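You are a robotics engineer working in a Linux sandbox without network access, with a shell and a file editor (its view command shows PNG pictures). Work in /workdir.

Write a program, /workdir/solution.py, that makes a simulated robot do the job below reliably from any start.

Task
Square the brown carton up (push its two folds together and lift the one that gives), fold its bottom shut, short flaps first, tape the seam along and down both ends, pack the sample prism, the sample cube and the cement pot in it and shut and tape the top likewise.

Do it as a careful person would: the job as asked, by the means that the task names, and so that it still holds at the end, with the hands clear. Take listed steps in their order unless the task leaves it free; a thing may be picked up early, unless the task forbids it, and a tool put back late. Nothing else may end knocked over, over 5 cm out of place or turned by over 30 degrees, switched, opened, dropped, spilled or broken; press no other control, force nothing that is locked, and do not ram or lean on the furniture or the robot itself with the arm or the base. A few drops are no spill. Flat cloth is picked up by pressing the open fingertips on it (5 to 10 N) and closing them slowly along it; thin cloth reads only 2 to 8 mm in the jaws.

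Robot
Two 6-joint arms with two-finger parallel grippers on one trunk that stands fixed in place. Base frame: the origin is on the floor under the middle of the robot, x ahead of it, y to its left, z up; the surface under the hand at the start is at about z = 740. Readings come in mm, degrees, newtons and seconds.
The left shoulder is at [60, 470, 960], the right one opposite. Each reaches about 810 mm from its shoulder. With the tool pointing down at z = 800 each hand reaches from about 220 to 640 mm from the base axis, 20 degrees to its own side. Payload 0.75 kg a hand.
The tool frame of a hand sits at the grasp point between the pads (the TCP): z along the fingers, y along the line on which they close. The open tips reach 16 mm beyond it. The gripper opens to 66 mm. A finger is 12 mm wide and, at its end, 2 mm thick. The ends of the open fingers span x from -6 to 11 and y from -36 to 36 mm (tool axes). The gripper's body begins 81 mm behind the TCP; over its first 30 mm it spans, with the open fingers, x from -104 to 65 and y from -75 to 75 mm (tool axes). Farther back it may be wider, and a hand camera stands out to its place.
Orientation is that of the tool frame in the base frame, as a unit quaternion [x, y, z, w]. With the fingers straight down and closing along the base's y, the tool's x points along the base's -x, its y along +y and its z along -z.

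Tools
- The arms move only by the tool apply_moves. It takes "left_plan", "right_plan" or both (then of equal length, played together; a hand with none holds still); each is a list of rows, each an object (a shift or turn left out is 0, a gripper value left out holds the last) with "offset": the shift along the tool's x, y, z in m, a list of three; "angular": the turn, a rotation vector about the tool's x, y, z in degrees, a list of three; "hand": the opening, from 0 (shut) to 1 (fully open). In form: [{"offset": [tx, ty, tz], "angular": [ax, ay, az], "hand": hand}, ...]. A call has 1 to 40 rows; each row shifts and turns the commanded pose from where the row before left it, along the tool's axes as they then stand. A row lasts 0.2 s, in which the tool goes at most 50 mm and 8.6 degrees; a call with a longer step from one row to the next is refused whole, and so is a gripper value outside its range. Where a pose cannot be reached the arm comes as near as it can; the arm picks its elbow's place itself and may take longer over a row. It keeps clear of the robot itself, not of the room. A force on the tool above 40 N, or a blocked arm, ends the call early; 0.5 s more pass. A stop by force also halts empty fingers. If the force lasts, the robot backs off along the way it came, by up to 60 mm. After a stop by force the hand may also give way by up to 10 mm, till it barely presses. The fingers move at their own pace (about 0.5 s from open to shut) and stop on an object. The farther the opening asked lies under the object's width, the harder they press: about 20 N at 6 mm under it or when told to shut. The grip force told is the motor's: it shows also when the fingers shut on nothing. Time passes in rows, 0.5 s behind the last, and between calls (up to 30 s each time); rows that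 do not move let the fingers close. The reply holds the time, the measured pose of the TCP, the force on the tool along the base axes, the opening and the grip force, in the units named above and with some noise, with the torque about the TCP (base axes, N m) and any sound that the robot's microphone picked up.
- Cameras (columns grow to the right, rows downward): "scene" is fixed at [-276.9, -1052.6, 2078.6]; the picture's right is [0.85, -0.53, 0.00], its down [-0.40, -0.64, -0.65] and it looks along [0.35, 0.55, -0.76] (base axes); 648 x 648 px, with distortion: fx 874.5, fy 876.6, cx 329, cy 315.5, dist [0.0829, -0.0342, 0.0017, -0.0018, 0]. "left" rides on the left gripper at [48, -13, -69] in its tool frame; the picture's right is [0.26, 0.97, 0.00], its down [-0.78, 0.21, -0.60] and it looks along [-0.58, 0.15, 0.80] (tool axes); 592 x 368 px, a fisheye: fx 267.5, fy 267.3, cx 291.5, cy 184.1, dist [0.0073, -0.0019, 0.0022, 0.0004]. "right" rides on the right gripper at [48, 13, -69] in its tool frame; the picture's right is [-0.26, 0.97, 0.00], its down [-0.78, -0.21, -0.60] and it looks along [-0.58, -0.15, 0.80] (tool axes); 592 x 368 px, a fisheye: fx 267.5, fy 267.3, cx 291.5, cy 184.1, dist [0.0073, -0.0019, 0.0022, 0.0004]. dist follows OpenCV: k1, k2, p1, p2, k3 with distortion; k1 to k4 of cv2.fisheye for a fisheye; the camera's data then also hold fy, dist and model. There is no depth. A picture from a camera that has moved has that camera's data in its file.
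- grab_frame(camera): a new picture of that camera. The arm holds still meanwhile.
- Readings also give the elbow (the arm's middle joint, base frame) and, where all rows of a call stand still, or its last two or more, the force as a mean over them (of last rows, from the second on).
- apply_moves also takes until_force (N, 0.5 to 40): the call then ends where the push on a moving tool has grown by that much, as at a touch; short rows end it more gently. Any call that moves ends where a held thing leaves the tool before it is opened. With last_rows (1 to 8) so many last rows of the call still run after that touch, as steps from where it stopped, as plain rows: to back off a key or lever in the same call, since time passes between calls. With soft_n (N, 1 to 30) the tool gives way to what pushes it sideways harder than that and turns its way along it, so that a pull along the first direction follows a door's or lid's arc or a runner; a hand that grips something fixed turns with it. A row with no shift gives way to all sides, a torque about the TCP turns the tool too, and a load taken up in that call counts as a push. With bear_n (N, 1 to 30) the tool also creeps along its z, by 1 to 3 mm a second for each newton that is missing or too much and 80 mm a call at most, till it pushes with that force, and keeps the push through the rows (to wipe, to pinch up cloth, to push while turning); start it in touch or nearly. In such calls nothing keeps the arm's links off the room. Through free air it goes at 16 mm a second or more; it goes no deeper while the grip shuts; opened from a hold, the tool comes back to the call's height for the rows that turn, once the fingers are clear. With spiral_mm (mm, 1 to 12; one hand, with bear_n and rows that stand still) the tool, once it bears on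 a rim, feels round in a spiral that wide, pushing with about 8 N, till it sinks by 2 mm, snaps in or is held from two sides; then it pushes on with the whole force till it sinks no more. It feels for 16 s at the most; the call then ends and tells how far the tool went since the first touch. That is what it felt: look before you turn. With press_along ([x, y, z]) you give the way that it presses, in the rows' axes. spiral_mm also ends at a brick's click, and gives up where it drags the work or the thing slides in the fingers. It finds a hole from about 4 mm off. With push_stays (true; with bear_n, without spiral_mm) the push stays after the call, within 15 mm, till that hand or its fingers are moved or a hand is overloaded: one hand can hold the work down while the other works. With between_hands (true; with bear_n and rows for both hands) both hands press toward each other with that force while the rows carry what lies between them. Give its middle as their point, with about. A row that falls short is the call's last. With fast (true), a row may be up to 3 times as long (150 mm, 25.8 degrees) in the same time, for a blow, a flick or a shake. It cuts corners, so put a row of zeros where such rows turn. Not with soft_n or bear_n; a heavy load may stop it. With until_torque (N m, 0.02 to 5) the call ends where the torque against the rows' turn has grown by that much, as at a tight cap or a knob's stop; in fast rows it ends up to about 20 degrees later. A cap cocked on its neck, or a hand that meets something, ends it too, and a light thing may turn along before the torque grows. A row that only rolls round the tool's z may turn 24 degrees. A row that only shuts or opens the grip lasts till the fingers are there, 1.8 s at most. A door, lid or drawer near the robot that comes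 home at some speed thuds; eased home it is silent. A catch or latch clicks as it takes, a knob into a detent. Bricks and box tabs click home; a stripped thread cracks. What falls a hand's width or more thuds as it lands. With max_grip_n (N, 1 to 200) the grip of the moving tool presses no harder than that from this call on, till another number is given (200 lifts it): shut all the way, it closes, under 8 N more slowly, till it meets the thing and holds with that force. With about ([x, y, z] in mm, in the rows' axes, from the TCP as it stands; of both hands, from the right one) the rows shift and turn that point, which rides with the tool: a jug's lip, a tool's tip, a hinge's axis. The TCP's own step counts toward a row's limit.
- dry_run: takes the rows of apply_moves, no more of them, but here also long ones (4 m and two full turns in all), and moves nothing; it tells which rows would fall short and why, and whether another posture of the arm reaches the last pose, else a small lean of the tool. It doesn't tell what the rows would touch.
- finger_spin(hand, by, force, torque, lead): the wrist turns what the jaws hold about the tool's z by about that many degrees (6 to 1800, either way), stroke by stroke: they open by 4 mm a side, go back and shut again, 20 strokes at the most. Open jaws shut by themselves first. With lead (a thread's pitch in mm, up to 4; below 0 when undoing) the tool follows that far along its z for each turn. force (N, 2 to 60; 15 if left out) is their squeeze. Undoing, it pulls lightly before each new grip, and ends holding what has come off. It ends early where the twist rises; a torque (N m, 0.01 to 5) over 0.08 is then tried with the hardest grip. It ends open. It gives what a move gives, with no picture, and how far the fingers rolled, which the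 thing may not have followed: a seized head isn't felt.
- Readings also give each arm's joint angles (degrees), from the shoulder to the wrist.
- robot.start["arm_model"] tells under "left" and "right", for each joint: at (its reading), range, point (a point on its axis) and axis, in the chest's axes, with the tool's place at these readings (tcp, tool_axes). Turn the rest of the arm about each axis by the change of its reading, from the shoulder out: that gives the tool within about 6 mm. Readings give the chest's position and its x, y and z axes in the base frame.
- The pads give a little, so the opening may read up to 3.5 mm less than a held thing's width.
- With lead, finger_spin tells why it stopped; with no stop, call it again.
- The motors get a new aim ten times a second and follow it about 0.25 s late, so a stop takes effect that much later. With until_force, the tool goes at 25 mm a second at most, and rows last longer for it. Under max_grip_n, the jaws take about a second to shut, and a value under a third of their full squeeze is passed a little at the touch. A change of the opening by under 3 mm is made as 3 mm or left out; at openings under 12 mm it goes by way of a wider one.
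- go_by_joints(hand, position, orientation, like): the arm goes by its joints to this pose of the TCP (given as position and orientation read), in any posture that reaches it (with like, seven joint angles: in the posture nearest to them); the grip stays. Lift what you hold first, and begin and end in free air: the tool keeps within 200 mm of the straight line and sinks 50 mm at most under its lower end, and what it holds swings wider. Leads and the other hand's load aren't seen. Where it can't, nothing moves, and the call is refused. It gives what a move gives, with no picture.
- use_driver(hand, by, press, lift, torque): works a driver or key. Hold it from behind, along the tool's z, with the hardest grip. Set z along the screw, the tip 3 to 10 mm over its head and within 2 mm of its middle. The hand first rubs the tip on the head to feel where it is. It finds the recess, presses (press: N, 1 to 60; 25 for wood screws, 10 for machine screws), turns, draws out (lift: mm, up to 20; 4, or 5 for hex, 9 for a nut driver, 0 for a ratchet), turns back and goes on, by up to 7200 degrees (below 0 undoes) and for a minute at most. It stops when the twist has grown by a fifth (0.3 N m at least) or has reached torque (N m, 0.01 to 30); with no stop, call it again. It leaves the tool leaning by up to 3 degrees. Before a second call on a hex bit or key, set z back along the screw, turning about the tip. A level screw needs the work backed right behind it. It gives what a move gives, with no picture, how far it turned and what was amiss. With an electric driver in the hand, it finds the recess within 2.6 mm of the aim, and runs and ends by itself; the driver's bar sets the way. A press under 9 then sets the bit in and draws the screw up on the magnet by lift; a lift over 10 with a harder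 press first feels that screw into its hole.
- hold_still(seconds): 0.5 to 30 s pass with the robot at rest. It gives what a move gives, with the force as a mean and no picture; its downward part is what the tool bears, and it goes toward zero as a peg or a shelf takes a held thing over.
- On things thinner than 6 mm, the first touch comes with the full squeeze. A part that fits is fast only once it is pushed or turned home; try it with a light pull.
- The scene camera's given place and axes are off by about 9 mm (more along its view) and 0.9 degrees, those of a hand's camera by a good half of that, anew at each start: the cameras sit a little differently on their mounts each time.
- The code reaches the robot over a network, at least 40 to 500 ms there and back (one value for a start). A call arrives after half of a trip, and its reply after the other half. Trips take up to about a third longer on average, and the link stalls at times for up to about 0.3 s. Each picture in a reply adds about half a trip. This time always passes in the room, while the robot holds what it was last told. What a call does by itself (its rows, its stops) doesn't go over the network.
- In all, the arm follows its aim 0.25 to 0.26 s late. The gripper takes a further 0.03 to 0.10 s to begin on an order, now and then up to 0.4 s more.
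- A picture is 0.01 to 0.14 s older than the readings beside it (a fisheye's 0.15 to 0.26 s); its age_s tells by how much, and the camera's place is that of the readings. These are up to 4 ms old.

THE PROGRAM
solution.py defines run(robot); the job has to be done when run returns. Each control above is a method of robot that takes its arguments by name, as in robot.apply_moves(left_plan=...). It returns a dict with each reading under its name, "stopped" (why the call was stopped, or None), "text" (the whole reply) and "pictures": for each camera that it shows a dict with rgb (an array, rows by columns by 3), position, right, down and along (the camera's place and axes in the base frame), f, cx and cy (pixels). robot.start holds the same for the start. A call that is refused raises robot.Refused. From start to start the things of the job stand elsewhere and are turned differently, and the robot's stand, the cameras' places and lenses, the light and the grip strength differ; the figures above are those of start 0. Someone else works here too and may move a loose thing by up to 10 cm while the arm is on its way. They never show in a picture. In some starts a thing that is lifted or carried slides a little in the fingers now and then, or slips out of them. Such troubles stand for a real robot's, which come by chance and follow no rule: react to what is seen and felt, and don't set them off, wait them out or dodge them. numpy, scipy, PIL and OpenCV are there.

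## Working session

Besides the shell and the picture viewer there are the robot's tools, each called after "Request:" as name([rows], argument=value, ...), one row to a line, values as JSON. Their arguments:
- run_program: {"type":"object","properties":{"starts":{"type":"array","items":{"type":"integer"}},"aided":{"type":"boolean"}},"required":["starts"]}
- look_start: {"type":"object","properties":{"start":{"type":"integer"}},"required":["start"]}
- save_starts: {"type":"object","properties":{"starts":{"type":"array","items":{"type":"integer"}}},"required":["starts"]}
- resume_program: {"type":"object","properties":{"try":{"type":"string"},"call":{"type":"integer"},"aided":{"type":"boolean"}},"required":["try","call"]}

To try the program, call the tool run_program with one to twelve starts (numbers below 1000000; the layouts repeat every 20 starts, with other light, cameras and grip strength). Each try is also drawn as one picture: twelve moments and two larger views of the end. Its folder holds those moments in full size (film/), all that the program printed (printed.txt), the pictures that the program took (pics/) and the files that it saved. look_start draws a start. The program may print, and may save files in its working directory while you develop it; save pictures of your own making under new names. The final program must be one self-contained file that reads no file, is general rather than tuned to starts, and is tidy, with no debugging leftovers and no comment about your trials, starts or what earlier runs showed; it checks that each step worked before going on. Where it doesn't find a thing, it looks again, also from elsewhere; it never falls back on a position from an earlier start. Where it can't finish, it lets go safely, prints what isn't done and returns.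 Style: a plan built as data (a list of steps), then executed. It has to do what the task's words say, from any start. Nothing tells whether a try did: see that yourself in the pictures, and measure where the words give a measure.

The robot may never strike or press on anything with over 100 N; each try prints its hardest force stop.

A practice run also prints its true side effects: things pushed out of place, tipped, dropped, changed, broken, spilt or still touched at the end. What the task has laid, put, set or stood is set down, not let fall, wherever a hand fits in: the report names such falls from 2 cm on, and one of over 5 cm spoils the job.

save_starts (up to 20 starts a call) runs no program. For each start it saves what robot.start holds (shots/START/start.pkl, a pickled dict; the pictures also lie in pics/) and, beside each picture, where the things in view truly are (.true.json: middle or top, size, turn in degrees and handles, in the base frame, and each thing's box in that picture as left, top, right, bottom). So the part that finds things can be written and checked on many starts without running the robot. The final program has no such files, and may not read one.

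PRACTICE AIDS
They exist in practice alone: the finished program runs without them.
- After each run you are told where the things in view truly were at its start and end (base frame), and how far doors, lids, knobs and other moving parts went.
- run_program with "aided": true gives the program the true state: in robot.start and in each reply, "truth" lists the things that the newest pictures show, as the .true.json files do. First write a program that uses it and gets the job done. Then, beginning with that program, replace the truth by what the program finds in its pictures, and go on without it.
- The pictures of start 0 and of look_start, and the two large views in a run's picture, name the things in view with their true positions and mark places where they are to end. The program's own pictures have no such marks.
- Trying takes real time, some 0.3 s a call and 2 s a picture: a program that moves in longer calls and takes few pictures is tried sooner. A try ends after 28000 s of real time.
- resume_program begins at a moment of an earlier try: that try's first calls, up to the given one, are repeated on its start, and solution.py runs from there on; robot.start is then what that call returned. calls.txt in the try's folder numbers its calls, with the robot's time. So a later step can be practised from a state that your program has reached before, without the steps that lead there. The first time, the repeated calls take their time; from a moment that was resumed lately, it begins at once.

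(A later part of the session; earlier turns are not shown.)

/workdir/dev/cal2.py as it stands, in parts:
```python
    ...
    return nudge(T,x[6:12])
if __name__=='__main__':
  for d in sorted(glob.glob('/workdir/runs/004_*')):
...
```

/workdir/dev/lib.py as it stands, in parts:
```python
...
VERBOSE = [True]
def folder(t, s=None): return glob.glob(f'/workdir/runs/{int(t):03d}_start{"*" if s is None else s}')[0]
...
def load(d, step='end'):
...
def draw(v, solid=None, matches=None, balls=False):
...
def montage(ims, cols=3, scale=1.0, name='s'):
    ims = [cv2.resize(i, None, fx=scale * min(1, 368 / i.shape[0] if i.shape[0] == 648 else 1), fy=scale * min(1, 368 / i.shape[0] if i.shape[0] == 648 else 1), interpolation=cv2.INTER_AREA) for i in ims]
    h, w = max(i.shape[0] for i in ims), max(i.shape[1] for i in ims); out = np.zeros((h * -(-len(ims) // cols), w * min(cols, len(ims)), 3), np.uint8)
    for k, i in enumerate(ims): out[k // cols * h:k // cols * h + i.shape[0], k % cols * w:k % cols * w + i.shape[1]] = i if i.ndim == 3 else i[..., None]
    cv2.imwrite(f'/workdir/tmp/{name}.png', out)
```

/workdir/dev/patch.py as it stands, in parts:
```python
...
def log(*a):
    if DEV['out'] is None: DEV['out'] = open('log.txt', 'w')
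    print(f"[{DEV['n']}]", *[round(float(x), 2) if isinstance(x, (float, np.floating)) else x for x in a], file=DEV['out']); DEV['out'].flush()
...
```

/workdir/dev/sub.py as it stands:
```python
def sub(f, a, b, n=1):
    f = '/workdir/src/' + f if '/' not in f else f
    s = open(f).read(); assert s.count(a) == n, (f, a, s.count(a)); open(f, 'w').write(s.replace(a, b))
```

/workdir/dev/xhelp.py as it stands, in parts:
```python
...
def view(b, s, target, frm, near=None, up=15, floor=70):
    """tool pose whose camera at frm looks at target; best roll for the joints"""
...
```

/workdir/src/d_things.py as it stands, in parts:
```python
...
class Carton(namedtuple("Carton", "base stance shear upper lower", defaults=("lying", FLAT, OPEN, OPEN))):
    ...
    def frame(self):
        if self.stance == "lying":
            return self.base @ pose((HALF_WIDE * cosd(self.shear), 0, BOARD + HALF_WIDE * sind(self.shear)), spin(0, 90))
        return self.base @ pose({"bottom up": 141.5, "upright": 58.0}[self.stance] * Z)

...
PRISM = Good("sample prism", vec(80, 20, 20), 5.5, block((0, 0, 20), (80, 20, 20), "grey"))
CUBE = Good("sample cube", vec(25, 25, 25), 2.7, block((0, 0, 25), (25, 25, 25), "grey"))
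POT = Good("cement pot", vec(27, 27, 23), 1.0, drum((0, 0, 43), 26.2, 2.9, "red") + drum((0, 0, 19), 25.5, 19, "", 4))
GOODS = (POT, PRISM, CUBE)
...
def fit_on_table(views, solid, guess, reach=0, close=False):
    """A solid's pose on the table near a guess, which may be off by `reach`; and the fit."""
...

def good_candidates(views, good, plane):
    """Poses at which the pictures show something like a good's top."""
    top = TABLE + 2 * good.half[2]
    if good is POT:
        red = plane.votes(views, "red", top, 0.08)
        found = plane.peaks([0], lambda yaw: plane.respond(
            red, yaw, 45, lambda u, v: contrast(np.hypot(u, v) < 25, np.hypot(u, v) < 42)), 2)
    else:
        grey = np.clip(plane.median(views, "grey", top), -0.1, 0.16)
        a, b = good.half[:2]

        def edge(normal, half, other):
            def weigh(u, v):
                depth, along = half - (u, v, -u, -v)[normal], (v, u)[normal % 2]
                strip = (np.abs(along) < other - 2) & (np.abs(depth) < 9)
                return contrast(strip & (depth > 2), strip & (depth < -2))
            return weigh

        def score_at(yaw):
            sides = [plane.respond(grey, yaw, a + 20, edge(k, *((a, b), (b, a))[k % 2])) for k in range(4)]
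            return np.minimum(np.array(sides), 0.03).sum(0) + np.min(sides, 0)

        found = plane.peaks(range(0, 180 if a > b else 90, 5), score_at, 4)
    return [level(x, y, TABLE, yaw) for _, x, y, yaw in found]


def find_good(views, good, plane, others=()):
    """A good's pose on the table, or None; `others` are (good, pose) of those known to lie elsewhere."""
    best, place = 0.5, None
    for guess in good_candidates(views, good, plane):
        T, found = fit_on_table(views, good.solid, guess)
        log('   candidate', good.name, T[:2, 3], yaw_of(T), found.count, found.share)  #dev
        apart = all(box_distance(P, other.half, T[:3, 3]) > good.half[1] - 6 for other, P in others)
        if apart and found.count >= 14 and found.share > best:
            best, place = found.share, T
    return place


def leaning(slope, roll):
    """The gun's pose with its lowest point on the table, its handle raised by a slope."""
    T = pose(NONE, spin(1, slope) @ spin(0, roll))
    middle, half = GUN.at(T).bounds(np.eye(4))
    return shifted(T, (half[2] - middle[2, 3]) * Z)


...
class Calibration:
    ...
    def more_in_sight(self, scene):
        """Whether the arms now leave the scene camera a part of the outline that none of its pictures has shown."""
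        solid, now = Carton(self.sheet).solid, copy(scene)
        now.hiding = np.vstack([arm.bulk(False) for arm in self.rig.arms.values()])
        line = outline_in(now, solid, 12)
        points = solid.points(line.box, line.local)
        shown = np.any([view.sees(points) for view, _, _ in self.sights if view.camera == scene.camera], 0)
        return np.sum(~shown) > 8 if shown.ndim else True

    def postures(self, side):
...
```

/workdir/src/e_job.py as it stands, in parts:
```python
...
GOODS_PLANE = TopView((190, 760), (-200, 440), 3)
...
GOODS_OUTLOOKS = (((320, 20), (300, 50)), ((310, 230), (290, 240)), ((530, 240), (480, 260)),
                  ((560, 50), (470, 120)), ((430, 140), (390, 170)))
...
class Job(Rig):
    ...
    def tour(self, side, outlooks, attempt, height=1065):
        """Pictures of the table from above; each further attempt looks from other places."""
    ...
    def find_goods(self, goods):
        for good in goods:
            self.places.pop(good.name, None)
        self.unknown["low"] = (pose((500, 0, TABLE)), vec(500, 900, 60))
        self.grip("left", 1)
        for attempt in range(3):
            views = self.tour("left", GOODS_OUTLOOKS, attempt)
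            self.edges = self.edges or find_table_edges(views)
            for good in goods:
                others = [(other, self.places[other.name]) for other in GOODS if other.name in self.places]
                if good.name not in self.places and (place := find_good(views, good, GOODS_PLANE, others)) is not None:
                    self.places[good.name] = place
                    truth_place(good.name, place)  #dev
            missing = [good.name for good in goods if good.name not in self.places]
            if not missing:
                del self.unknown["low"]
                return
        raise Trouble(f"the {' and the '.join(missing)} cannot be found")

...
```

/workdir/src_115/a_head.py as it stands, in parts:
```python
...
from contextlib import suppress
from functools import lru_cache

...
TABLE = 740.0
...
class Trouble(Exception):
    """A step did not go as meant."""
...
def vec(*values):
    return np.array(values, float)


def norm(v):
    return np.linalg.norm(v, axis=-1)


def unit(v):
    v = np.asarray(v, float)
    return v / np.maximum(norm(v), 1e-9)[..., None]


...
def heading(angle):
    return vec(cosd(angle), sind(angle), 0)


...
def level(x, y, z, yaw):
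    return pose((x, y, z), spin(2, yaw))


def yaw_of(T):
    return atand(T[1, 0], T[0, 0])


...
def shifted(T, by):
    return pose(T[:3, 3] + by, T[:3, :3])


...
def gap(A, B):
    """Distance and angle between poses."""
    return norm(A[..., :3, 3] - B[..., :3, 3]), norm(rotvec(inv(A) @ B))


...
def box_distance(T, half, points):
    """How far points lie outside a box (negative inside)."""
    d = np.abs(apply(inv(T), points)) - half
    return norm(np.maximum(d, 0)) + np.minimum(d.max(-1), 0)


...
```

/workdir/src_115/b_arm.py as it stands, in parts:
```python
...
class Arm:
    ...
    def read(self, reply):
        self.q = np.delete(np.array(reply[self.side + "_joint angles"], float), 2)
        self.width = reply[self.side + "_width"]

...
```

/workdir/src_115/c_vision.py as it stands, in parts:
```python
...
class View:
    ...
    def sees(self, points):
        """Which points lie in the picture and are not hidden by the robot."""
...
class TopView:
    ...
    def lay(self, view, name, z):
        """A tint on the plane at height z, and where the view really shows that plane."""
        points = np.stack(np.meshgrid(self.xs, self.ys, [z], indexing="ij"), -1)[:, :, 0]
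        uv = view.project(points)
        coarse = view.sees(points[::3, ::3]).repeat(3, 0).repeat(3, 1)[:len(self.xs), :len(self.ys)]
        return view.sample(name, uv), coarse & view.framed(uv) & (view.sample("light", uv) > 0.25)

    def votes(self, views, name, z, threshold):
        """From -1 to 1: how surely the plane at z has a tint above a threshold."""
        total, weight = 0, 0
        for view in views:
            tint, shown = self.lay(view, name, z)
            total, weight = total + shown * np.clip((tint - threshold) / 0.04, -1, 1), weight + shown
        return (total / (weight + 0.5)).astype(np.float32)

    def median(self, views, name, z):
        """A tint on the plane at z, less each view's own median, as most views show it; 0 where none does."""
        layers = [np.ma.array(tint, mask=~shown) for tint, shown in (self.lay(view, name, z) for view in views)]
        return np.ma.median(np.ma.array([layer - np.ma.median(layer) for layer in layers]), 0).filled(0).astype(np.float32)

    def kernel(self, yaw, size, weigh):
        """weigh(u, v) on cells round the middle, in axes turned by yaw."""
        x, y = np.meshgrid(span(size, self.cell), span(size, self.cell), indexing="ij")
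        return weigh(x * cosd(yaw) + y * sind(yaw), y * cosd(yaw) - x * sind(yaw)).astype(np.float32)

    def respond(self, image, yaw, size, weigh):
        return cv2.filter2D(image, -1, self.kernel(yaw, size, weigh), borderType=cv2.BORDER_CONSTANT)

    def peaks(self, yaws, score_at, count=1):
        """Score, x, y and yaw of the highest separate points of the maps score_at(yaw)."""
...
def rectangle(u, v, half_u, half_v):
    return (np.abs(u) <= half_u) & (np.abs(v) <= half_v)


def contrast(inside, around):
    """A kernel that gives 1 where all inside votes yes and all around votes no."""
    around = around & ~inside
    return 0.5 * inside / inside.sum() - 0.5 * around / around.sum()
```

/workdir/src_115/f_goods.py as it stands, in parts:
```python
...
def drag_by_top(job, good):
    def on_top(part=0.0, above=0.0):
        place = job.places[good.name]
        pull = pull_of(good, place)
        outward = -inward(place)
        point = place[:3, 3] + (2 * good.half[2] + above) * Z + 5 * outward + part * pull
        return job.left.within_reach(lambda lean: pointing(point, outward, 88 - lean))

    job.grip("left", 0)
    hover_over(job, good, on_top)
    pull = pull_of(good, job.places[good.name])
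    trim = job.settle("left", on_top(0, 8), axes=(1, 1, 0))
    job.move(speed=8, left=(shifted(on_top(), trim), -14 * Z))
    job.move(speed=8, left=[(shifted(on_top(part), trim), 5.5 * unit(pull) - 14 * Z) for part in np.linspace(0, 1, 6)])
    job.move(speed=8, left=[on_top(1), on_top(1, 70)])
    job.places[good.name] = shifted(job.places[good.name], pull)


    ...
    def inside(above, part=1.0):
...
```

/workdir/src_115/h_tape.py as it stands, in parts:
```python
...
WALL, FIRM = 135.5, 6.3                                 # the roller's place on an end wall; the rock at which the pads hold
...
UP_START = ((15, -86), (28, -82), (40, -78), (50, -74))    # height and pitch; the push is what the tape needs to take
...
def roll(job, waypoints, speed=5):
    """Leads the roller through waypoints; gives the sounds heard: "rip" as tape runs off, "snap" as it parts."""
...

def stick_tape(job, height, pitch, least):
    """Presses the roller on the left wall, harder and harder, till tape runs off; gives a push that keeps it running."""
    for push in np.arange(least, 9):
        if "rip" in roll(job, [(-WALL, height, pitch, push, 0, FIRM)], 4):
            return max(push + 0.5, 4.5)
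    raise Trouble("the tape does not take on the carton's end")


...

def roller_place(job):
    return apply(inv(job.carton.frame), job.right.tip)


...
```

```bash
cd /workdir && cat > tmp/e.py <<'E'
exec(open('/workdir/dev/sub.py').read())
sub('a_head.py','from functools','from copy import copy\nfrom functools')
sub('d_things.py','''        shown = np.any([view.sees(points) for view, _, _ in self.sights if view.camera == scene.camera], 0)
        return np.sum(~shown) > 8 if shown.ndim else True
''','''        for view, _, _ in self.sights:
            points = points[~view.sees(points)] if view.camera == scene.camera else points
        return len(points) > 8
''')
s=open('/workdir/src/h_tape.py').read()
a=s.index('def stick_tape'); b=s.index('def roller_place')
s=s[:a]+'''def on_start_wall(job, height, pitch, push):
    """A waypoint on the left wall, shifted against the drift that the wall's slight skew gives the roller."""
    return -WALL, height, pitch, push, 0, FIRM, job.carton.shear - 92


def stick_tape(job, height, pitch, pushes):
    """Presses the roller on the left wall, harder and then to either side, till tape runs off.

    Gives a push that keeps it running; the seam is taken to lie where the tape has stuck."""
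    carton, most = job.carton, pushes[-1]
    for push, aside in [(push, 0) for push in pushes] + [(most, -8), (most, 8), (most + 1.5, 0)]:
        base = shifted(carton.base, aside * carton.frame[:3, 1])
        off_wall = [(-WALL - 5, height, pitch)] * int(gap(base, job.carton.base)[0] > 1)
        job.carton = carton._replace(base=base)
        if "rip" in roll(job, off_wall + [on_start_wall(job, height, pitch, push)], 4):
            return np.clip(push + 0.5, 4.5, 6)
    raise Trouble("the tape does not take on the carton's end")


def climb_start_wall(job):
    """Sticks the tape's end on the left wall and rolls it up to the edge; gives the sounds heard on the way."""
    push = stick_tape(job, *UP_START[0], (3, 4, 5))
    heard = roll(job, [on_start_wall(job, *stop, push) for stop in UP_START[1:3]])
    if "rip" not in heard:
        push = stick_tape(job, *UP_START[2], (push + 1, push + 1.5))
    return heard | roll(job, [on_start_wall(job, *UP_START[3], push)])


'''+s[b:]
open('/workdir/src/h_tape.py','w').write(s)
E
python3 tmp/e.py; dev/build from 116:71 "make room#0" upset until open; tail -3 runs/115_start71/calls.txt; grep -n "def gap" -A4 src/a_head.py
```

```text
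runs/116_start71 call 139 make room
569 663.6 s apply_moves
570 665.8 s go_by_joints
571 667.3 s go_by_joints
133:def gap(A, B):
134-    """Distance and angle between poses."""
135-    return norm(A[..., :3, 3] - B[..., :3, 3]), norm(rotvec(inv(A) @ B))
136-
137-
```

Request:
resume_program(try="runs/115_start71", call=571, aided=true)

```text
start 71: the program ran to its end; ended at 1117 s after 402 calls; force stops 0; side effects: none; picture: runs/117_start71/film.png
truly, at the start (base frame, mm): brown carton middle [428.0, -152.0, 742.0], turned -99.0 degrees; sample prism middle [659.0, 99.0, 760.0], turned 51.0 degrees; brown carton inside top [379.0, -144.0, 828.0], turned -99.0 degrees; sample cube middle [403.0, 93.0, 765.0], turned 10.0 degrees; cement pot middle [538.0, 189.0, 763.0], turned 44.0 degrees; brown carton back wall middle [402.0, -320.0, 752.0], turned to 178.0 degrees (shut 90.0, open 0.0); brown carton back bottom flap middle [304.0, -304.0, 752.0], turned to 0.0 degrees (shut 90.0, open 0.0); brown carton back top flap middle [500.0, -335.0, 752.0], turned to 0.0 degrees (shut 90.0, open 0.0); brown carton left wall middle [434.0, -117.0, 749.0], turned to 2.0 degrees (shut 90.0, open 0.0); brown carton front bottom flap middle [330.0, -136.0, 742.0], turned to 0.0 degrees (shut 90.0, open 0.0); brown carton left bottom flap middle [340.0, -102.0, 749.0], turned to 0.0 degrees (shut 90.0, open 0.0); brown carton front top flap middle [526.0, -167.0, 742.0], turned to 0.0 degrees (shut 90.0, open 0.0); brown carton left top flap middle [527.0, -132.0, 749.0], turned to 0.0 degrees (shut 90.0, open 0.0); blue tape gun middle [431.0, -580.0, 769.0], turned 10.0 degrees
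truly, at the end (base frame, mm): brown carton middle [428.0, -152.0, 742.0], turned -99.0 degrees; sample prism middle [635.0, 117.0, 760.0], turned 53.0 degrees; brown carton inside top [379.0, -144.0, 828.0], turned -99.0 degrees; sample cube middle [403.0, 93.0, 765.0], turned 10.0 degrees; cement pot middle [598.0, 280.0, 763.0], turned 27.0 degrees; blue tape gun middle [431.0, -580.0, 769.0], turned 10.0 degrees; brown carton back wall middle [402.0, -320.0, 752.0], turned to 178.0 degrees (shut 90.0, open 0.0)
truly, parts that move: brown carton back wall turns from 90 (shut) to 0 (open) degrees: 178 at the start, 178 to 178 on the way, 178 at the end; brown carton back bottom flap turns from 90 (shut) to 0 (open) degrees: 0 at the start, 0 to 0 on the way, 0 at the end; brown carton back top flap turns from 90 (shut) to 0 (open) degrees: 0 at the start, 0 to 0 on the way, 0 at the end; brown carton left wall turns from 90 (shut) to 0 (open) degrees: 2 at the start, 2 to 2 on the way, 2 at the end; brown carton front bottom flap turns from 90 (shut) to 0 (open) degrees: 0 at the start, 0 to 0 on the way, 0 at the end; brown carton left bottom flap turns from 90 (shut) to 0 (open) degrees: 0 at the start, 0 to 0 on the way, 0 at the end; brown carton front top flap turns from 90 (shut) to 0 (open) degrees: 0 at the start, 0 to 0 on the way, 0 at the end; brown carton left top flap turns from 90 (shut) to 0 (open) degrees: 0 at the start, 0 to 0 on the way, 0 at the end
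make room: the sample prism cannot be found
make room: the sample prism cannot be found
make room: the sample prism cannot be found
make room: the sample prism cannot be found
make room: the sample prism cannot be found
not done: calibrate; survey; make room; open; square; stand; centre bottom; shut bottom; take gun; tape bottom; gun back; check bottom; turn upright; centre top; pack prism; pack cube; pack pot; shut top; take gun again; tape top; gun back again; check top; hands clear
```

```bash
cd /workdir && grep "candidate\|seen" runs/117_start71/log.txt | head -16 | cut -c1-150; cat > tmp/v.py <<'E'
exec(open('/workdir/dev/lib.py').read())
job,views=load(folder(117,71),'end')
idx=[i for i,v in enumerate(views) if v.camera=='scene']
vs=views[idx[0]:idx[1]]
T=level(635,117,TABLE,53)
ims=[draw(v) for v in vs]
P=GOODS_PLANE
g=P.median(vs,'grey',780); 
ims2=[]
for v in vs:
    T2,f=fit_on_table([v],PRISM.solid,T); print(v.n,f.count,f.share)
T2,f=fit_on_table(vs,PRISM.solid,T); print(T2[:2,3],yaw_of(T2),f.count,f.share)
montage(ims+[cv2.resize(np.clip(128+g*500,0,255).astype(np.uint8),None,fx=1.9,fy=1.9)],3,0.75)
E
python3 tmp/v.py
```

```text
[158]   seen cement pot [526.79 171.28] -15.89 (0, 0.0) | true cent [599.0, 283.0, 763.0] yaw 35.0 tilt 0
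[176]    candidate cement pot [602.28 278.1 ] -6.11 141 0.9
[176]    candidate cement pot [582.59 262.13] 0.1 12 0.07
[176]   seen cement pot [602.28 278.1 ] -6.11 None | true cent [599.0, 283.0, 763.0] yaw 35.0 tilt 0
[180]   seen cement pot [600.7  279.29] -12.29 (52, 1.0) | true cent [599.0, 283.0, 763.0] yaw 35.0 tilt 0
[186]   seen cement pot [600.41 279.25] -19.17 (52, 1.0) | true cent [599.0, 283.0, 763.0] yaw 35.0 tilt 0
[204]   seen cement pot [599.5  277.03] -23.08 (54, 1.0) | true cent [598.0, 280.0, 763.0] yaw 27.0 tilt 0
[208]   seen sample prism [665.44 107.67] 53.22 (39, 0.27) | true cent [635.0, 117.0, 760.0] yaw 53.0 tilt 90
[226]    candidate sample prism [ 634.93 -184.06] -4.64 65 0.18
[226]    candidate sample prism [434.79  46.78] 123.12 102 0.28
[226]    candidate sample prism [250.13 -83.49] 102.54 67 0.2
[226]    candidate sample prism [ 226.54 -117.2 ] 113.17 48 0.16
[244]    candidate sample prism [ 232.3  -124.54] 89.84 50 0.41
[244]    candidate sample prism [ 633.42 -183.55] -3.72 59 0.18
[244]    candidate sample prism [243.86 -94.54] 49.89 21 0.12
[244]    candidate sample prism [433.63  48.34] 122.84 106 0.25
149 82 0.6666666666666666
151 0 0.0
153 60 0.4878048780487805
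158 54 0.6206896551724138
[637.51 115.47] 52.63602853738951 172 0.5119047619047619
```

View /workdir/tmp/s.png

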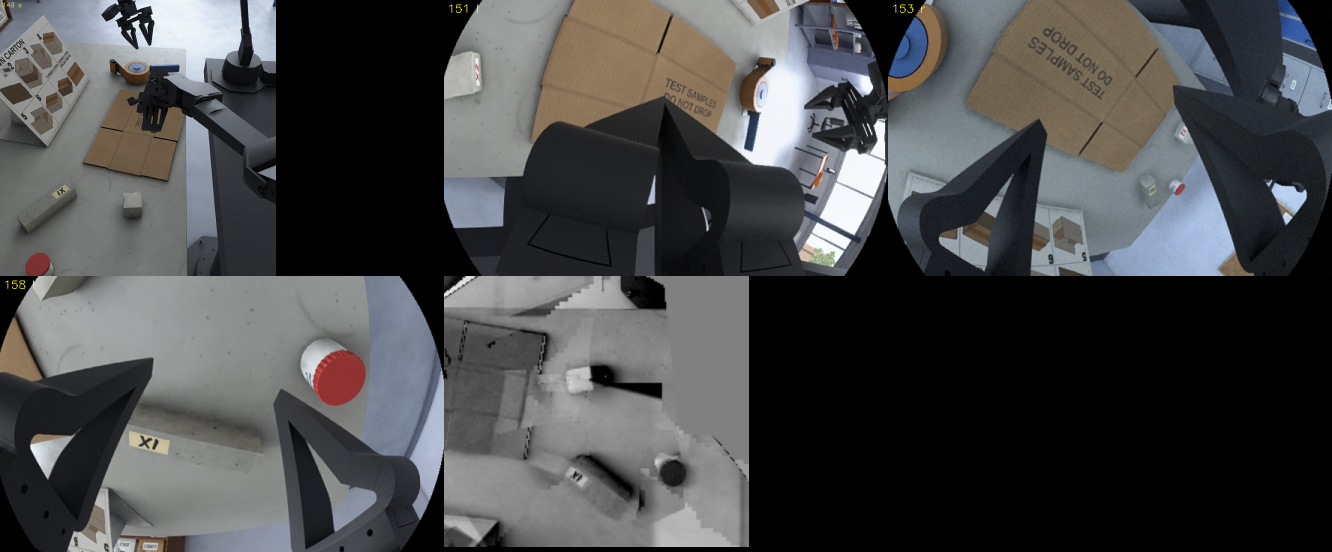

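```bash
cd /workdir && cat > tmp/g.py <<'E'
exec(open('/workdir/dev/lib.py').read())
import time
VERBOSE[0]=False
def tours(t,s):
    job,views=load(folder(t,s),'end'); out=[]
    for i,v in enumerate(views):
        if v.camera=='scene' and v.step in('survey','make room') and len(views)>i+4 and all(w.camera=='left' for w in views[i+1:i+5]):
            out.append([v]+list(itertools.takewhile(lambda w:w.camera=='left',views[i+1:i+6])))
    return job,out
def edge_cands(views,good,plane,count=4,c=0.02,cap=0.008,blur=0.8):
    a,b=good.half[:2]; top=TABLE+2*good.half[2]; slopes=[]
    for v in views:
        grey,shown=plane.lay(v,'grey',top); shown=ndimage.binary_erosion(shown,iterations=2,border_value=1)
        slopes.append((np.array(np.gradient(cv2.GaussianBlur(grey,(0,0),blur)))*shown,shown))
    n=sum(s for _,s in slopes)+0.5
    def score_at(yaw):
        sides=[]
        for k in range(4):
            nx,ny,_=heading(yaw+90*k); half,other=((a,b),(b,a))[k%2]
            e=(sum(np.clip(np.abs(g[0]*nx+g[1]*ny)-np.abs(g[1]*nx-g[0]*ny),0,c) for g,_ in slopes)/n).astype(np.float32)
            def weigh(u,v):
                line=(np.abs(u-half)<2.5)&(np.abs(v)<other-2); return line/line.sum()
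            sides.append(plane.respond(e,yaw+90*k,a+20,weigh))
        return np.minimum(sides,cap).sum(0)+np.min(sides,0)
    return [level(x,y,TABLE,yaw) for _,x,y,yaw in plane.peaks(range(0,180 if a>b else 90,5),score_at,count)]
if __name__=='__main__':
  for t,s in ((117,71),(111,21),(111,40),(112,47),(112,52),(116,63),(112,55)):
    job,T=tours(t,s)
    for vs in T[:7 if t==117 else 1]:
        for good in (PRISM,CUBE)[:1 if t==117 else 2]:
            tr=vec(*vs[-1].truth[good.name]['centre']); t0=time.time(); C=edge_cands(vs,good,GOODS_PLANE); t1=time.time()-t0; o=[]
            for G in C:
                P,f=fit_on_table(vs,good.solid,G); o.append(f"{'*' if norm(P[:2,3]-tr[:2])<12 else ''}{P[0,3]:.0f},{P[1,3]:.0f} {f.count} {f.share:.2f}")
            print(t,s,vs[0].n,good.name[7:],f'{t1:.1f}s',' | '.join(o))
E
python3 tmp/g.py
```

```text
117 71 160 prism 1.1s 618,131 163 0.36 | *638,112 264 0.64 | 578,28 109 0.26 | 402,50 93 0.27
117 71 210 prism 1.1s 617,132 178 0.35 | *638,113 297 0.68 | 579,29 106 0.25 | 404,50 72 0.20
117 71 228 prism 1.1s 616,132 170 0.34 | *638,112 281 0.59 | 598,114 139 0.28 | 577,29 127 0.28
117 71 246 prism 1.1s 619,131 93 0.27 | *636,114 170 0.48 | 575,33 72 0.23 | 622,242 84 0.31
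117 71 279 prism 1.0s 615,132 145 0.33 | *638,113 187 0.52 | 579,28 97 0.25 | 404,64 92 0.19
117 71 296 prism 1.1s 609,130 164 0.32 | *638,112 280 0.59 | 577,28 118 0.26 | 578,144 95 0.18
117 71 314 prism 1.0s 616,133 89 0.26 | *636,113 162 0.47 | 577,31 83 0.27 | 622,243 77 0.28
111 21 115 prism 1.2s *542,186 605 0.89 | 515,197 177 0.28 | 314,-47 62 0.20 | 417,97 111 0.23
111 21 115 cube 0.5s *436,43 218 0.76 | 372,195 145 0.46 | 421,77 66 0.23 | 410,40 80 0.30
111 40 132 prism 1.0s *464,181 435 0.83 | 520,-11 167 0.29 | 556,-82 148 0.33 | 585,9 125 0.23
111 40 132 cube 0.5s *290,52 152 0.72 | 252,178 150 0.44 | 526,-7 118 0.36 | 538,-111 85 0.37
112 47 118 prism 0.9s *475,31 363 0.71 | 238,-105 120 0.34 | 211,-106 79 0.26 | 480,56 167 0.33
112 47 118 cube 0.5s *618,35 249 0.71 | 465,193 133 0.44 | 585,70 104 0.26 | 430,123 44 0.13
112 52 129 prism 1.1s *404,198 364 0.83 | 567,-13 140 0.35 | 334,150 173 0.32 | 410,230 124 0.32
112 52 129 cube 0.5s *337,-48 258 0.84 | 321,93 161 0.39 | 521,-76 101 0.33 | 340,-9 96 0.27
116 63 135 prism 1.1s *545,82 490 0.86 | 530,107 171 0.29 | 337,152 219 0.34 | 272,89 119 0.24
116 63 135 cube 0.5s *302,109 265 0.78 | 371,201 193 0.47 | 709,-170 110 0.51 | 324,143 111 0.30
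112 55 118 prism 1.1s *463,198 551 0.83 | 459,223 140 0.22 | 222,132 72 0.21 | 710,-92 105 0.27
112 55 118 cube 0.5s *276,109 171 0.78 | 681,-116 75 0.49 | 707,-161 64 0.44 | 369,289 148 0.43
```

```bash
cd /workdir && cat > tmp/g2.py <<'E'
import sys
src=open('/workdir/tmp/g.py').read().split("if __name__")[0]; exec(src)
for d in sorted(glob.glob('/workdir/runs/11[12]_start*')+glob.glob('/workdir/runs/11[46]_start*'))[int(sys.argv[1])::2]:
    t,s=int(d[14:17]),d.split('start')[1]
    job,T=tours(t,s); o=[]
    for vs in T[:3]:
        for good in (PRISM,CUBE):
            if good.name not in vs[-1].truth: continue
            tr=vec(*vs[-1].truth[good.name]['centre']); r=[]
            for C in (good_candidates(vs,good,GOODS_PLANE),edge_cands(vs,good,GOODS_PLANE)):
                F=[fit_on_table(vs,good.solid,G) for G in C]; ok=[norm(P[:2,3]-tr[:2])<14 for P,f in F]
                r.append((f"{ok.index(True)}:{max(f.share for (P,f),k in zip(F,ok) if k):.2f}" if any(ok) else 'MISS')+f"/{max([f.share for (P,f),k in zip(F,ok) if not k and f.count>=14]+[0]):.2f}")
            o.append(good.name[7]+' '+' '.join(r))
    print(t,s,' | '.join(o),flush=True)
E
(python3 tmp/g2.py 0 > tmp/o0.txt & python3 tmp/g2.py 1 > tmp/o1.txt; wait); cat tmp/o0.txt tmp/o1.txt | sort | cut -c1-170
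```

```text
111 21 p 0:0.89/0.19 0:0.89/0.28 | c 0:0.76/0.35 0:0.76/0.46
111 34 p 0:0.83/0.33 0:0.83/0.29 | c 0:0.82/0.33 0:0.82/0.45
111 35 p 0:0.81/0.27 0:0.81/0.24 | c 0:0.81/0.23 0:0.81/0.48
111 37 p 0:0.77/0.31 0:0.78/0.33 | c 0:0.78/0.30 0:0.78/0.49 | p 0:0.78/0.25 0:0.78/0.37 | c 0:0.73/0.32 0:0.76/0.56
111 40 p 0:0.83/0.33 0:0.83/0.33 | c 0:0.74/0.31 0:0.72/0.44
111 43 p 0:0.86/0.28 0:0.86/0.42 | c 0:0.72/0.34 0:0.73/0.46
111 44 p 0:0.84/0.25 0:0.84/0.33 | c 0:0.72/0.32 0:0.72/0.46
111 45 p 0:0.79/0.32 0:0.79/0.30 | c 0:0.79/0.37 0:0.80/0.39
111 46 p 0:0.82/0.31 0:0.82/0.31 | c 0:0.74/0.39 0:0.77/0.45
111 48 p 0:0.89/0.29 0:0.89/0.41 | c 2:0.78/0.27 0:0.77/0.36 | p 0:0.86/0.27 0:0.86/0.42 | c 0:0.75/0.32 0:0.73/0.44 | p 0:0.79/0.27 0:0.79/0.27 | c 0:0.74/0.27 0:0.74/0.
111 49 p 0:0.79/0.45 0:0.79/0.26 | c 0:0.86/0.40 0:0.86/0.41
111 59 p 0:0.88/0.33 0:0.88/0.28 | c 0:0.71/0.33 0:0.70/0.50 | p 0:0.82/0.41 0:0.82/0.29 | c 0:0.73/0.40 0:0.73/0.44 | p 0:0.83/0.55 0:0.83/0.25 | c 0:0.76/0.35 0:0.76/0.
112 41 p 0:0.84/0.24 0:0.84/0.35 | c 0:0.77/0.33 0:0.75/0.39
112 42 p 0:0.88/0.27 0:0.88/0.38 | c 0:0.75/0.30 0:0.74/0.44
112 47 p 0:0.71/0.32 0:0.71/0.34 | c 0:0.70/0.31 0:0.71/0.44 | p 0:0.77/0.30 0:0.77/0.35 | c 0:0.69/0.33 0:0.69/0.52 | p 0:0.75/0.29 0:0.75/0.36 | c MISS/0.33 1:0.75/0.45
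112 50 p 0:0.83/0.28 0:0.83/0.34 | c 0:0.65/0.29 0:0.65/0.55
112 51 p 0:0.92/0.28 0:0.92/0.40 | c 0:0.84/0.44 0:0.84/0.38
112 52 p 0:0.83/0.31 0:0.83/0.35 | c 0:0.84/0.29 0:0.84/0.39
112 53 p 0:0.85/0.27 0:0.85/0.27 | c 0:0.82/0.26 0:0.82/0.56 | p 0:0.87/0.28 0:0.87/0.26 | c 0:0.83/0.29 0:0.83/0.48
112 54 p 0:0.83/0.25 0:0.83/0.27 | c 0:0.80/0.27 0:0.80/0.43
112 55 p 0:0.83/0.27 0:0.83/0.27 | c 0:0.76/0.31 0:0.78/0.49
112 56 p 0:0.84/0.25 0:0.84/0.27 | c 0:0.77/0.31 0:0.78/0.47 | p 0:0.85/0.29 0:0.81/0.37 | c 0:0.80/0.47 0:0.80/0.48 | p 0:0.90/0.36 0:0.90/0.35 | c 0:0.73/0.30 1:0.76/0.
112 57 p 0:0.86/0.30 0:0.86/0.31 | c 1:0.80/0.27 0:0.79/0.41 | p 0:0.76/0.27 0:0.76/0.34 | c 0:0.83/0.25 0:0.83/0.46
112 58 p 0:0.85/0.29 0:0.85/0.26 | c 0:0.74/0.33 0:0.74/0.42 | p 0:0.87/0.37 0:0.87/0.32 | c 0:0.87/0.33 0:0.87/0.40
114 47 p 0:0.76/0.28 0:0.76/0.34 | c MISS/0.34 2:0.76/0.44 | p 0:0.64/0.23 0:0.63/0.42 | c MISS/0.35 2:0.69/0.47 | p 0:0.79/0.25 0:0.79/0.30 | c 2:0.66/0.31 2:0.68/0.54
116 62 p 0:0.92/0.30 0:0.92/0.27 | c 0:0.74/0.28 0:0.75/0.46
116 63 p 0:0.86/0.56 0:0.86/0.34 | c 0:0.77/0.40 0:0.78/0.51
116 65 p 0:0.80/0.33 0:0.80/0.33 | c 0:0.77/0.38 0:0.77/0.44 | p 0:0.76/0.30 0:0.76/0.31 | c 0:0.80/0.34 0:0.80/0.43
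116 71 p 0:0.95/0.39 0:0.95/0.35 | c 0:0.80/0.38 0:0.80/0.50 | p 0:0.74/0.26 0:0.74/0.42 | c 0:0.83/0.24 0:0.83/0.40
```

```bash
cd /workdir && cat > tmp/e.py <<'E'
exec(open('/workdir/dev/sub.py').read())
s=open('/workdir/src/d_things.py').read()
a=s.index('def good_candidates'); b=s.index('def leaning(')
s=s[:a]+'''def good_candidates(views, good, plane):
    """Poses at which the pictures show something like a good's top: the pot's red lid, or four edges in the grey."""
    top, (a, b) = TABLE + 2 * good.half[2], good.half[:2]

    def lid(yaw):
        red = plane.votes(views, "red", top, 0.08)
        return plane.respond(red, yaw, 45, lambda u, v: contrast(np.hypot(u, v) < 25, np.hypot(u, v) < 42))

    def side(yaw, distance, half_length):
        across, along = (np.abs(slopes @ heading(angle)[:2]) for angle in (yaw, yaw + 90))
        edges = (np.clip(across - along, 0, 0.02).sum(0) / (shown.sum(0) + 0.5)).astype(np.float32)
        return plane.respond(edges, yaw, a + 20, lambda u, v: evenly(rectangle(u - distance, v, 2.5, half_length - 2)))

    def four_sides(yaw):
        sides = [side(yaw, a, b), side(yaw + 90, b, a), side(yaw + 180, a, b), side(yaw + 270, b, a)]
        return np.minimum(sides, 0.008).sum(0) + np.min(sides, 0)

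    if good is POT:
        found = plane.peaks([0], lid, 2)
    else:
        slopes, shown = map(np.array, zip(*(plane.slopes(view, "grey", top) for view in views)))
        found = plane.peaks(range(0, 180 if a > b else 90, 5), four_sides, 5)
    return [level(x, y, TABLE, yaw) for _, x, y, yaw in found]


def find_good(views, good, plane, others, least):
    """A good's pose on the table, or None; `others` are (good, pose) of those known to lie elsewhere."""
    best, place = least, None
    for guess in good_candidates(views, good, plane):
        T, found = fit_on_table(views, good.solid, guess)
        log('   candidate', good.name, T[:2, 3], yaw_of(T), found.count, found.share)  #dev
        apart = all(box_distance(P, other.half, T[:3, 3]) > good.half[1] - 6 for other, P in others)
        if apart and found.count >= 14 and found.share > best:
            best, place = found.share, T
    return place


'''+s[b:]
open('/workdir/src/d_things.py','w').write(s)
sub('c_vision.py','''    def kernel(self, yaw''','''    def slopes(self, view, name, z):
        """How a tint on the plane at z changes from cell to cell along x and y, and where the view shows that."""
        tint, shown = self.lay(view, name, z)
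        shown = ndimage.binary_erosion(shown, iterations=2, border_value=1)
        return np.stack(np.gradient(cv2.GaussianBlur(tint, (0, 0), 0.8)), -1) * shown[..., None], shown

    def kernel(self, yaw''')
sub('c_vision.py','''def contrast(inside, around):
    """A kernel that gives 1 where all inside votes yes and all around votes no."""
    around = around & ~inside
    return 0.5 * inside / inside.sum() - 0.5 * around / around.sum()''','''def evenly(inside):
    return inside / inside.sum()


def contrast(inside, around):
    """A kernel that gives 1 where all inside votes yes and all around votes no."""
    return (evenly(inside) - evenly(around & ~inside)) / 2''')
sub('e_job.py','''        for attempt in range(3):
            views = self.tour("left", GOODS_OUTLOOKS, attempt)''','''        for attempt, least in enumerate((0.57, 0.51, 0.45)):
            views = self.tour("left", GOODS_OUTLOOKS, attempt)''')
sub('e_job.py','''                if good.name not in self.places and (place := find_good(views, good, GOODS_PLANE, others)) is not None:
''','''                place = None if good.name in self.places else find_good(views, good, GOODS_PLANE, others, least)
                if place is not None:
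''')
sub('f_goods.py','+ 5 * outward + part','+ 10 * outward + part')
sub('f_goods.py','-14 * Z))','-12 * Z))')
sub('f_goods.py','5.5 * unit(pull) - 14 * Z','5 * unit(pull) - 12 * Z')
E
python3 tmp/e.py; cat > tmp/g3.py <<'E'
src=open('/workdir/tmp/g.py').read().split("if __name__")[0]; exec(src)
for t,s in ((117,71),(114,47),(112,50)):
    job,T=tours(t,s)
    for vs in T[:4]:
        pl={}; t0=time.time()
        for g in GOODS:
            P=find_good(vs,g,GOODS_PLANE,[(o,pl[o.name]) for o in GOODS if pl.get(o.name) is not None],0.5); pl[g.name]=P
        print(t,s,[(None if P is None else np.round(P[:2,3]-vs[-1].truth[k]['centre'][:2])) for k,P in pl.items()],round(time.time()-t0,1))
E
python3 tmp/g3.py
```

```text
117 71 [array([ 3., -5.]), array([ 3., -5.]), array([ 3., -4.])] 3.1
117 71 [array([ 3., -4.]), array([ 3., -4.]), array([ 3., -3.])] 2.9
117 71 [array([ 2., -6.]), array([ 3., -5.]), array([ 3., -3.])] 3.1
117 71 [array([ 4., -5.]), None, array([ 3., -3.])] 3.4
114 47 [array([6., 1.]), array([ 8., -0.]), array([7., 1.])] 3.4
114 47 [array([ 5., -1.]), array([ 8., -1.]), array([7., 0.])] 3.5
114 47 [array([ 7., -0.]), array([ 8., -1.]), array([8., 0.])] 3.3
112 50 [array([2., 5.]), array([1., 6.]), array([1., 5.])] 2.4
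```

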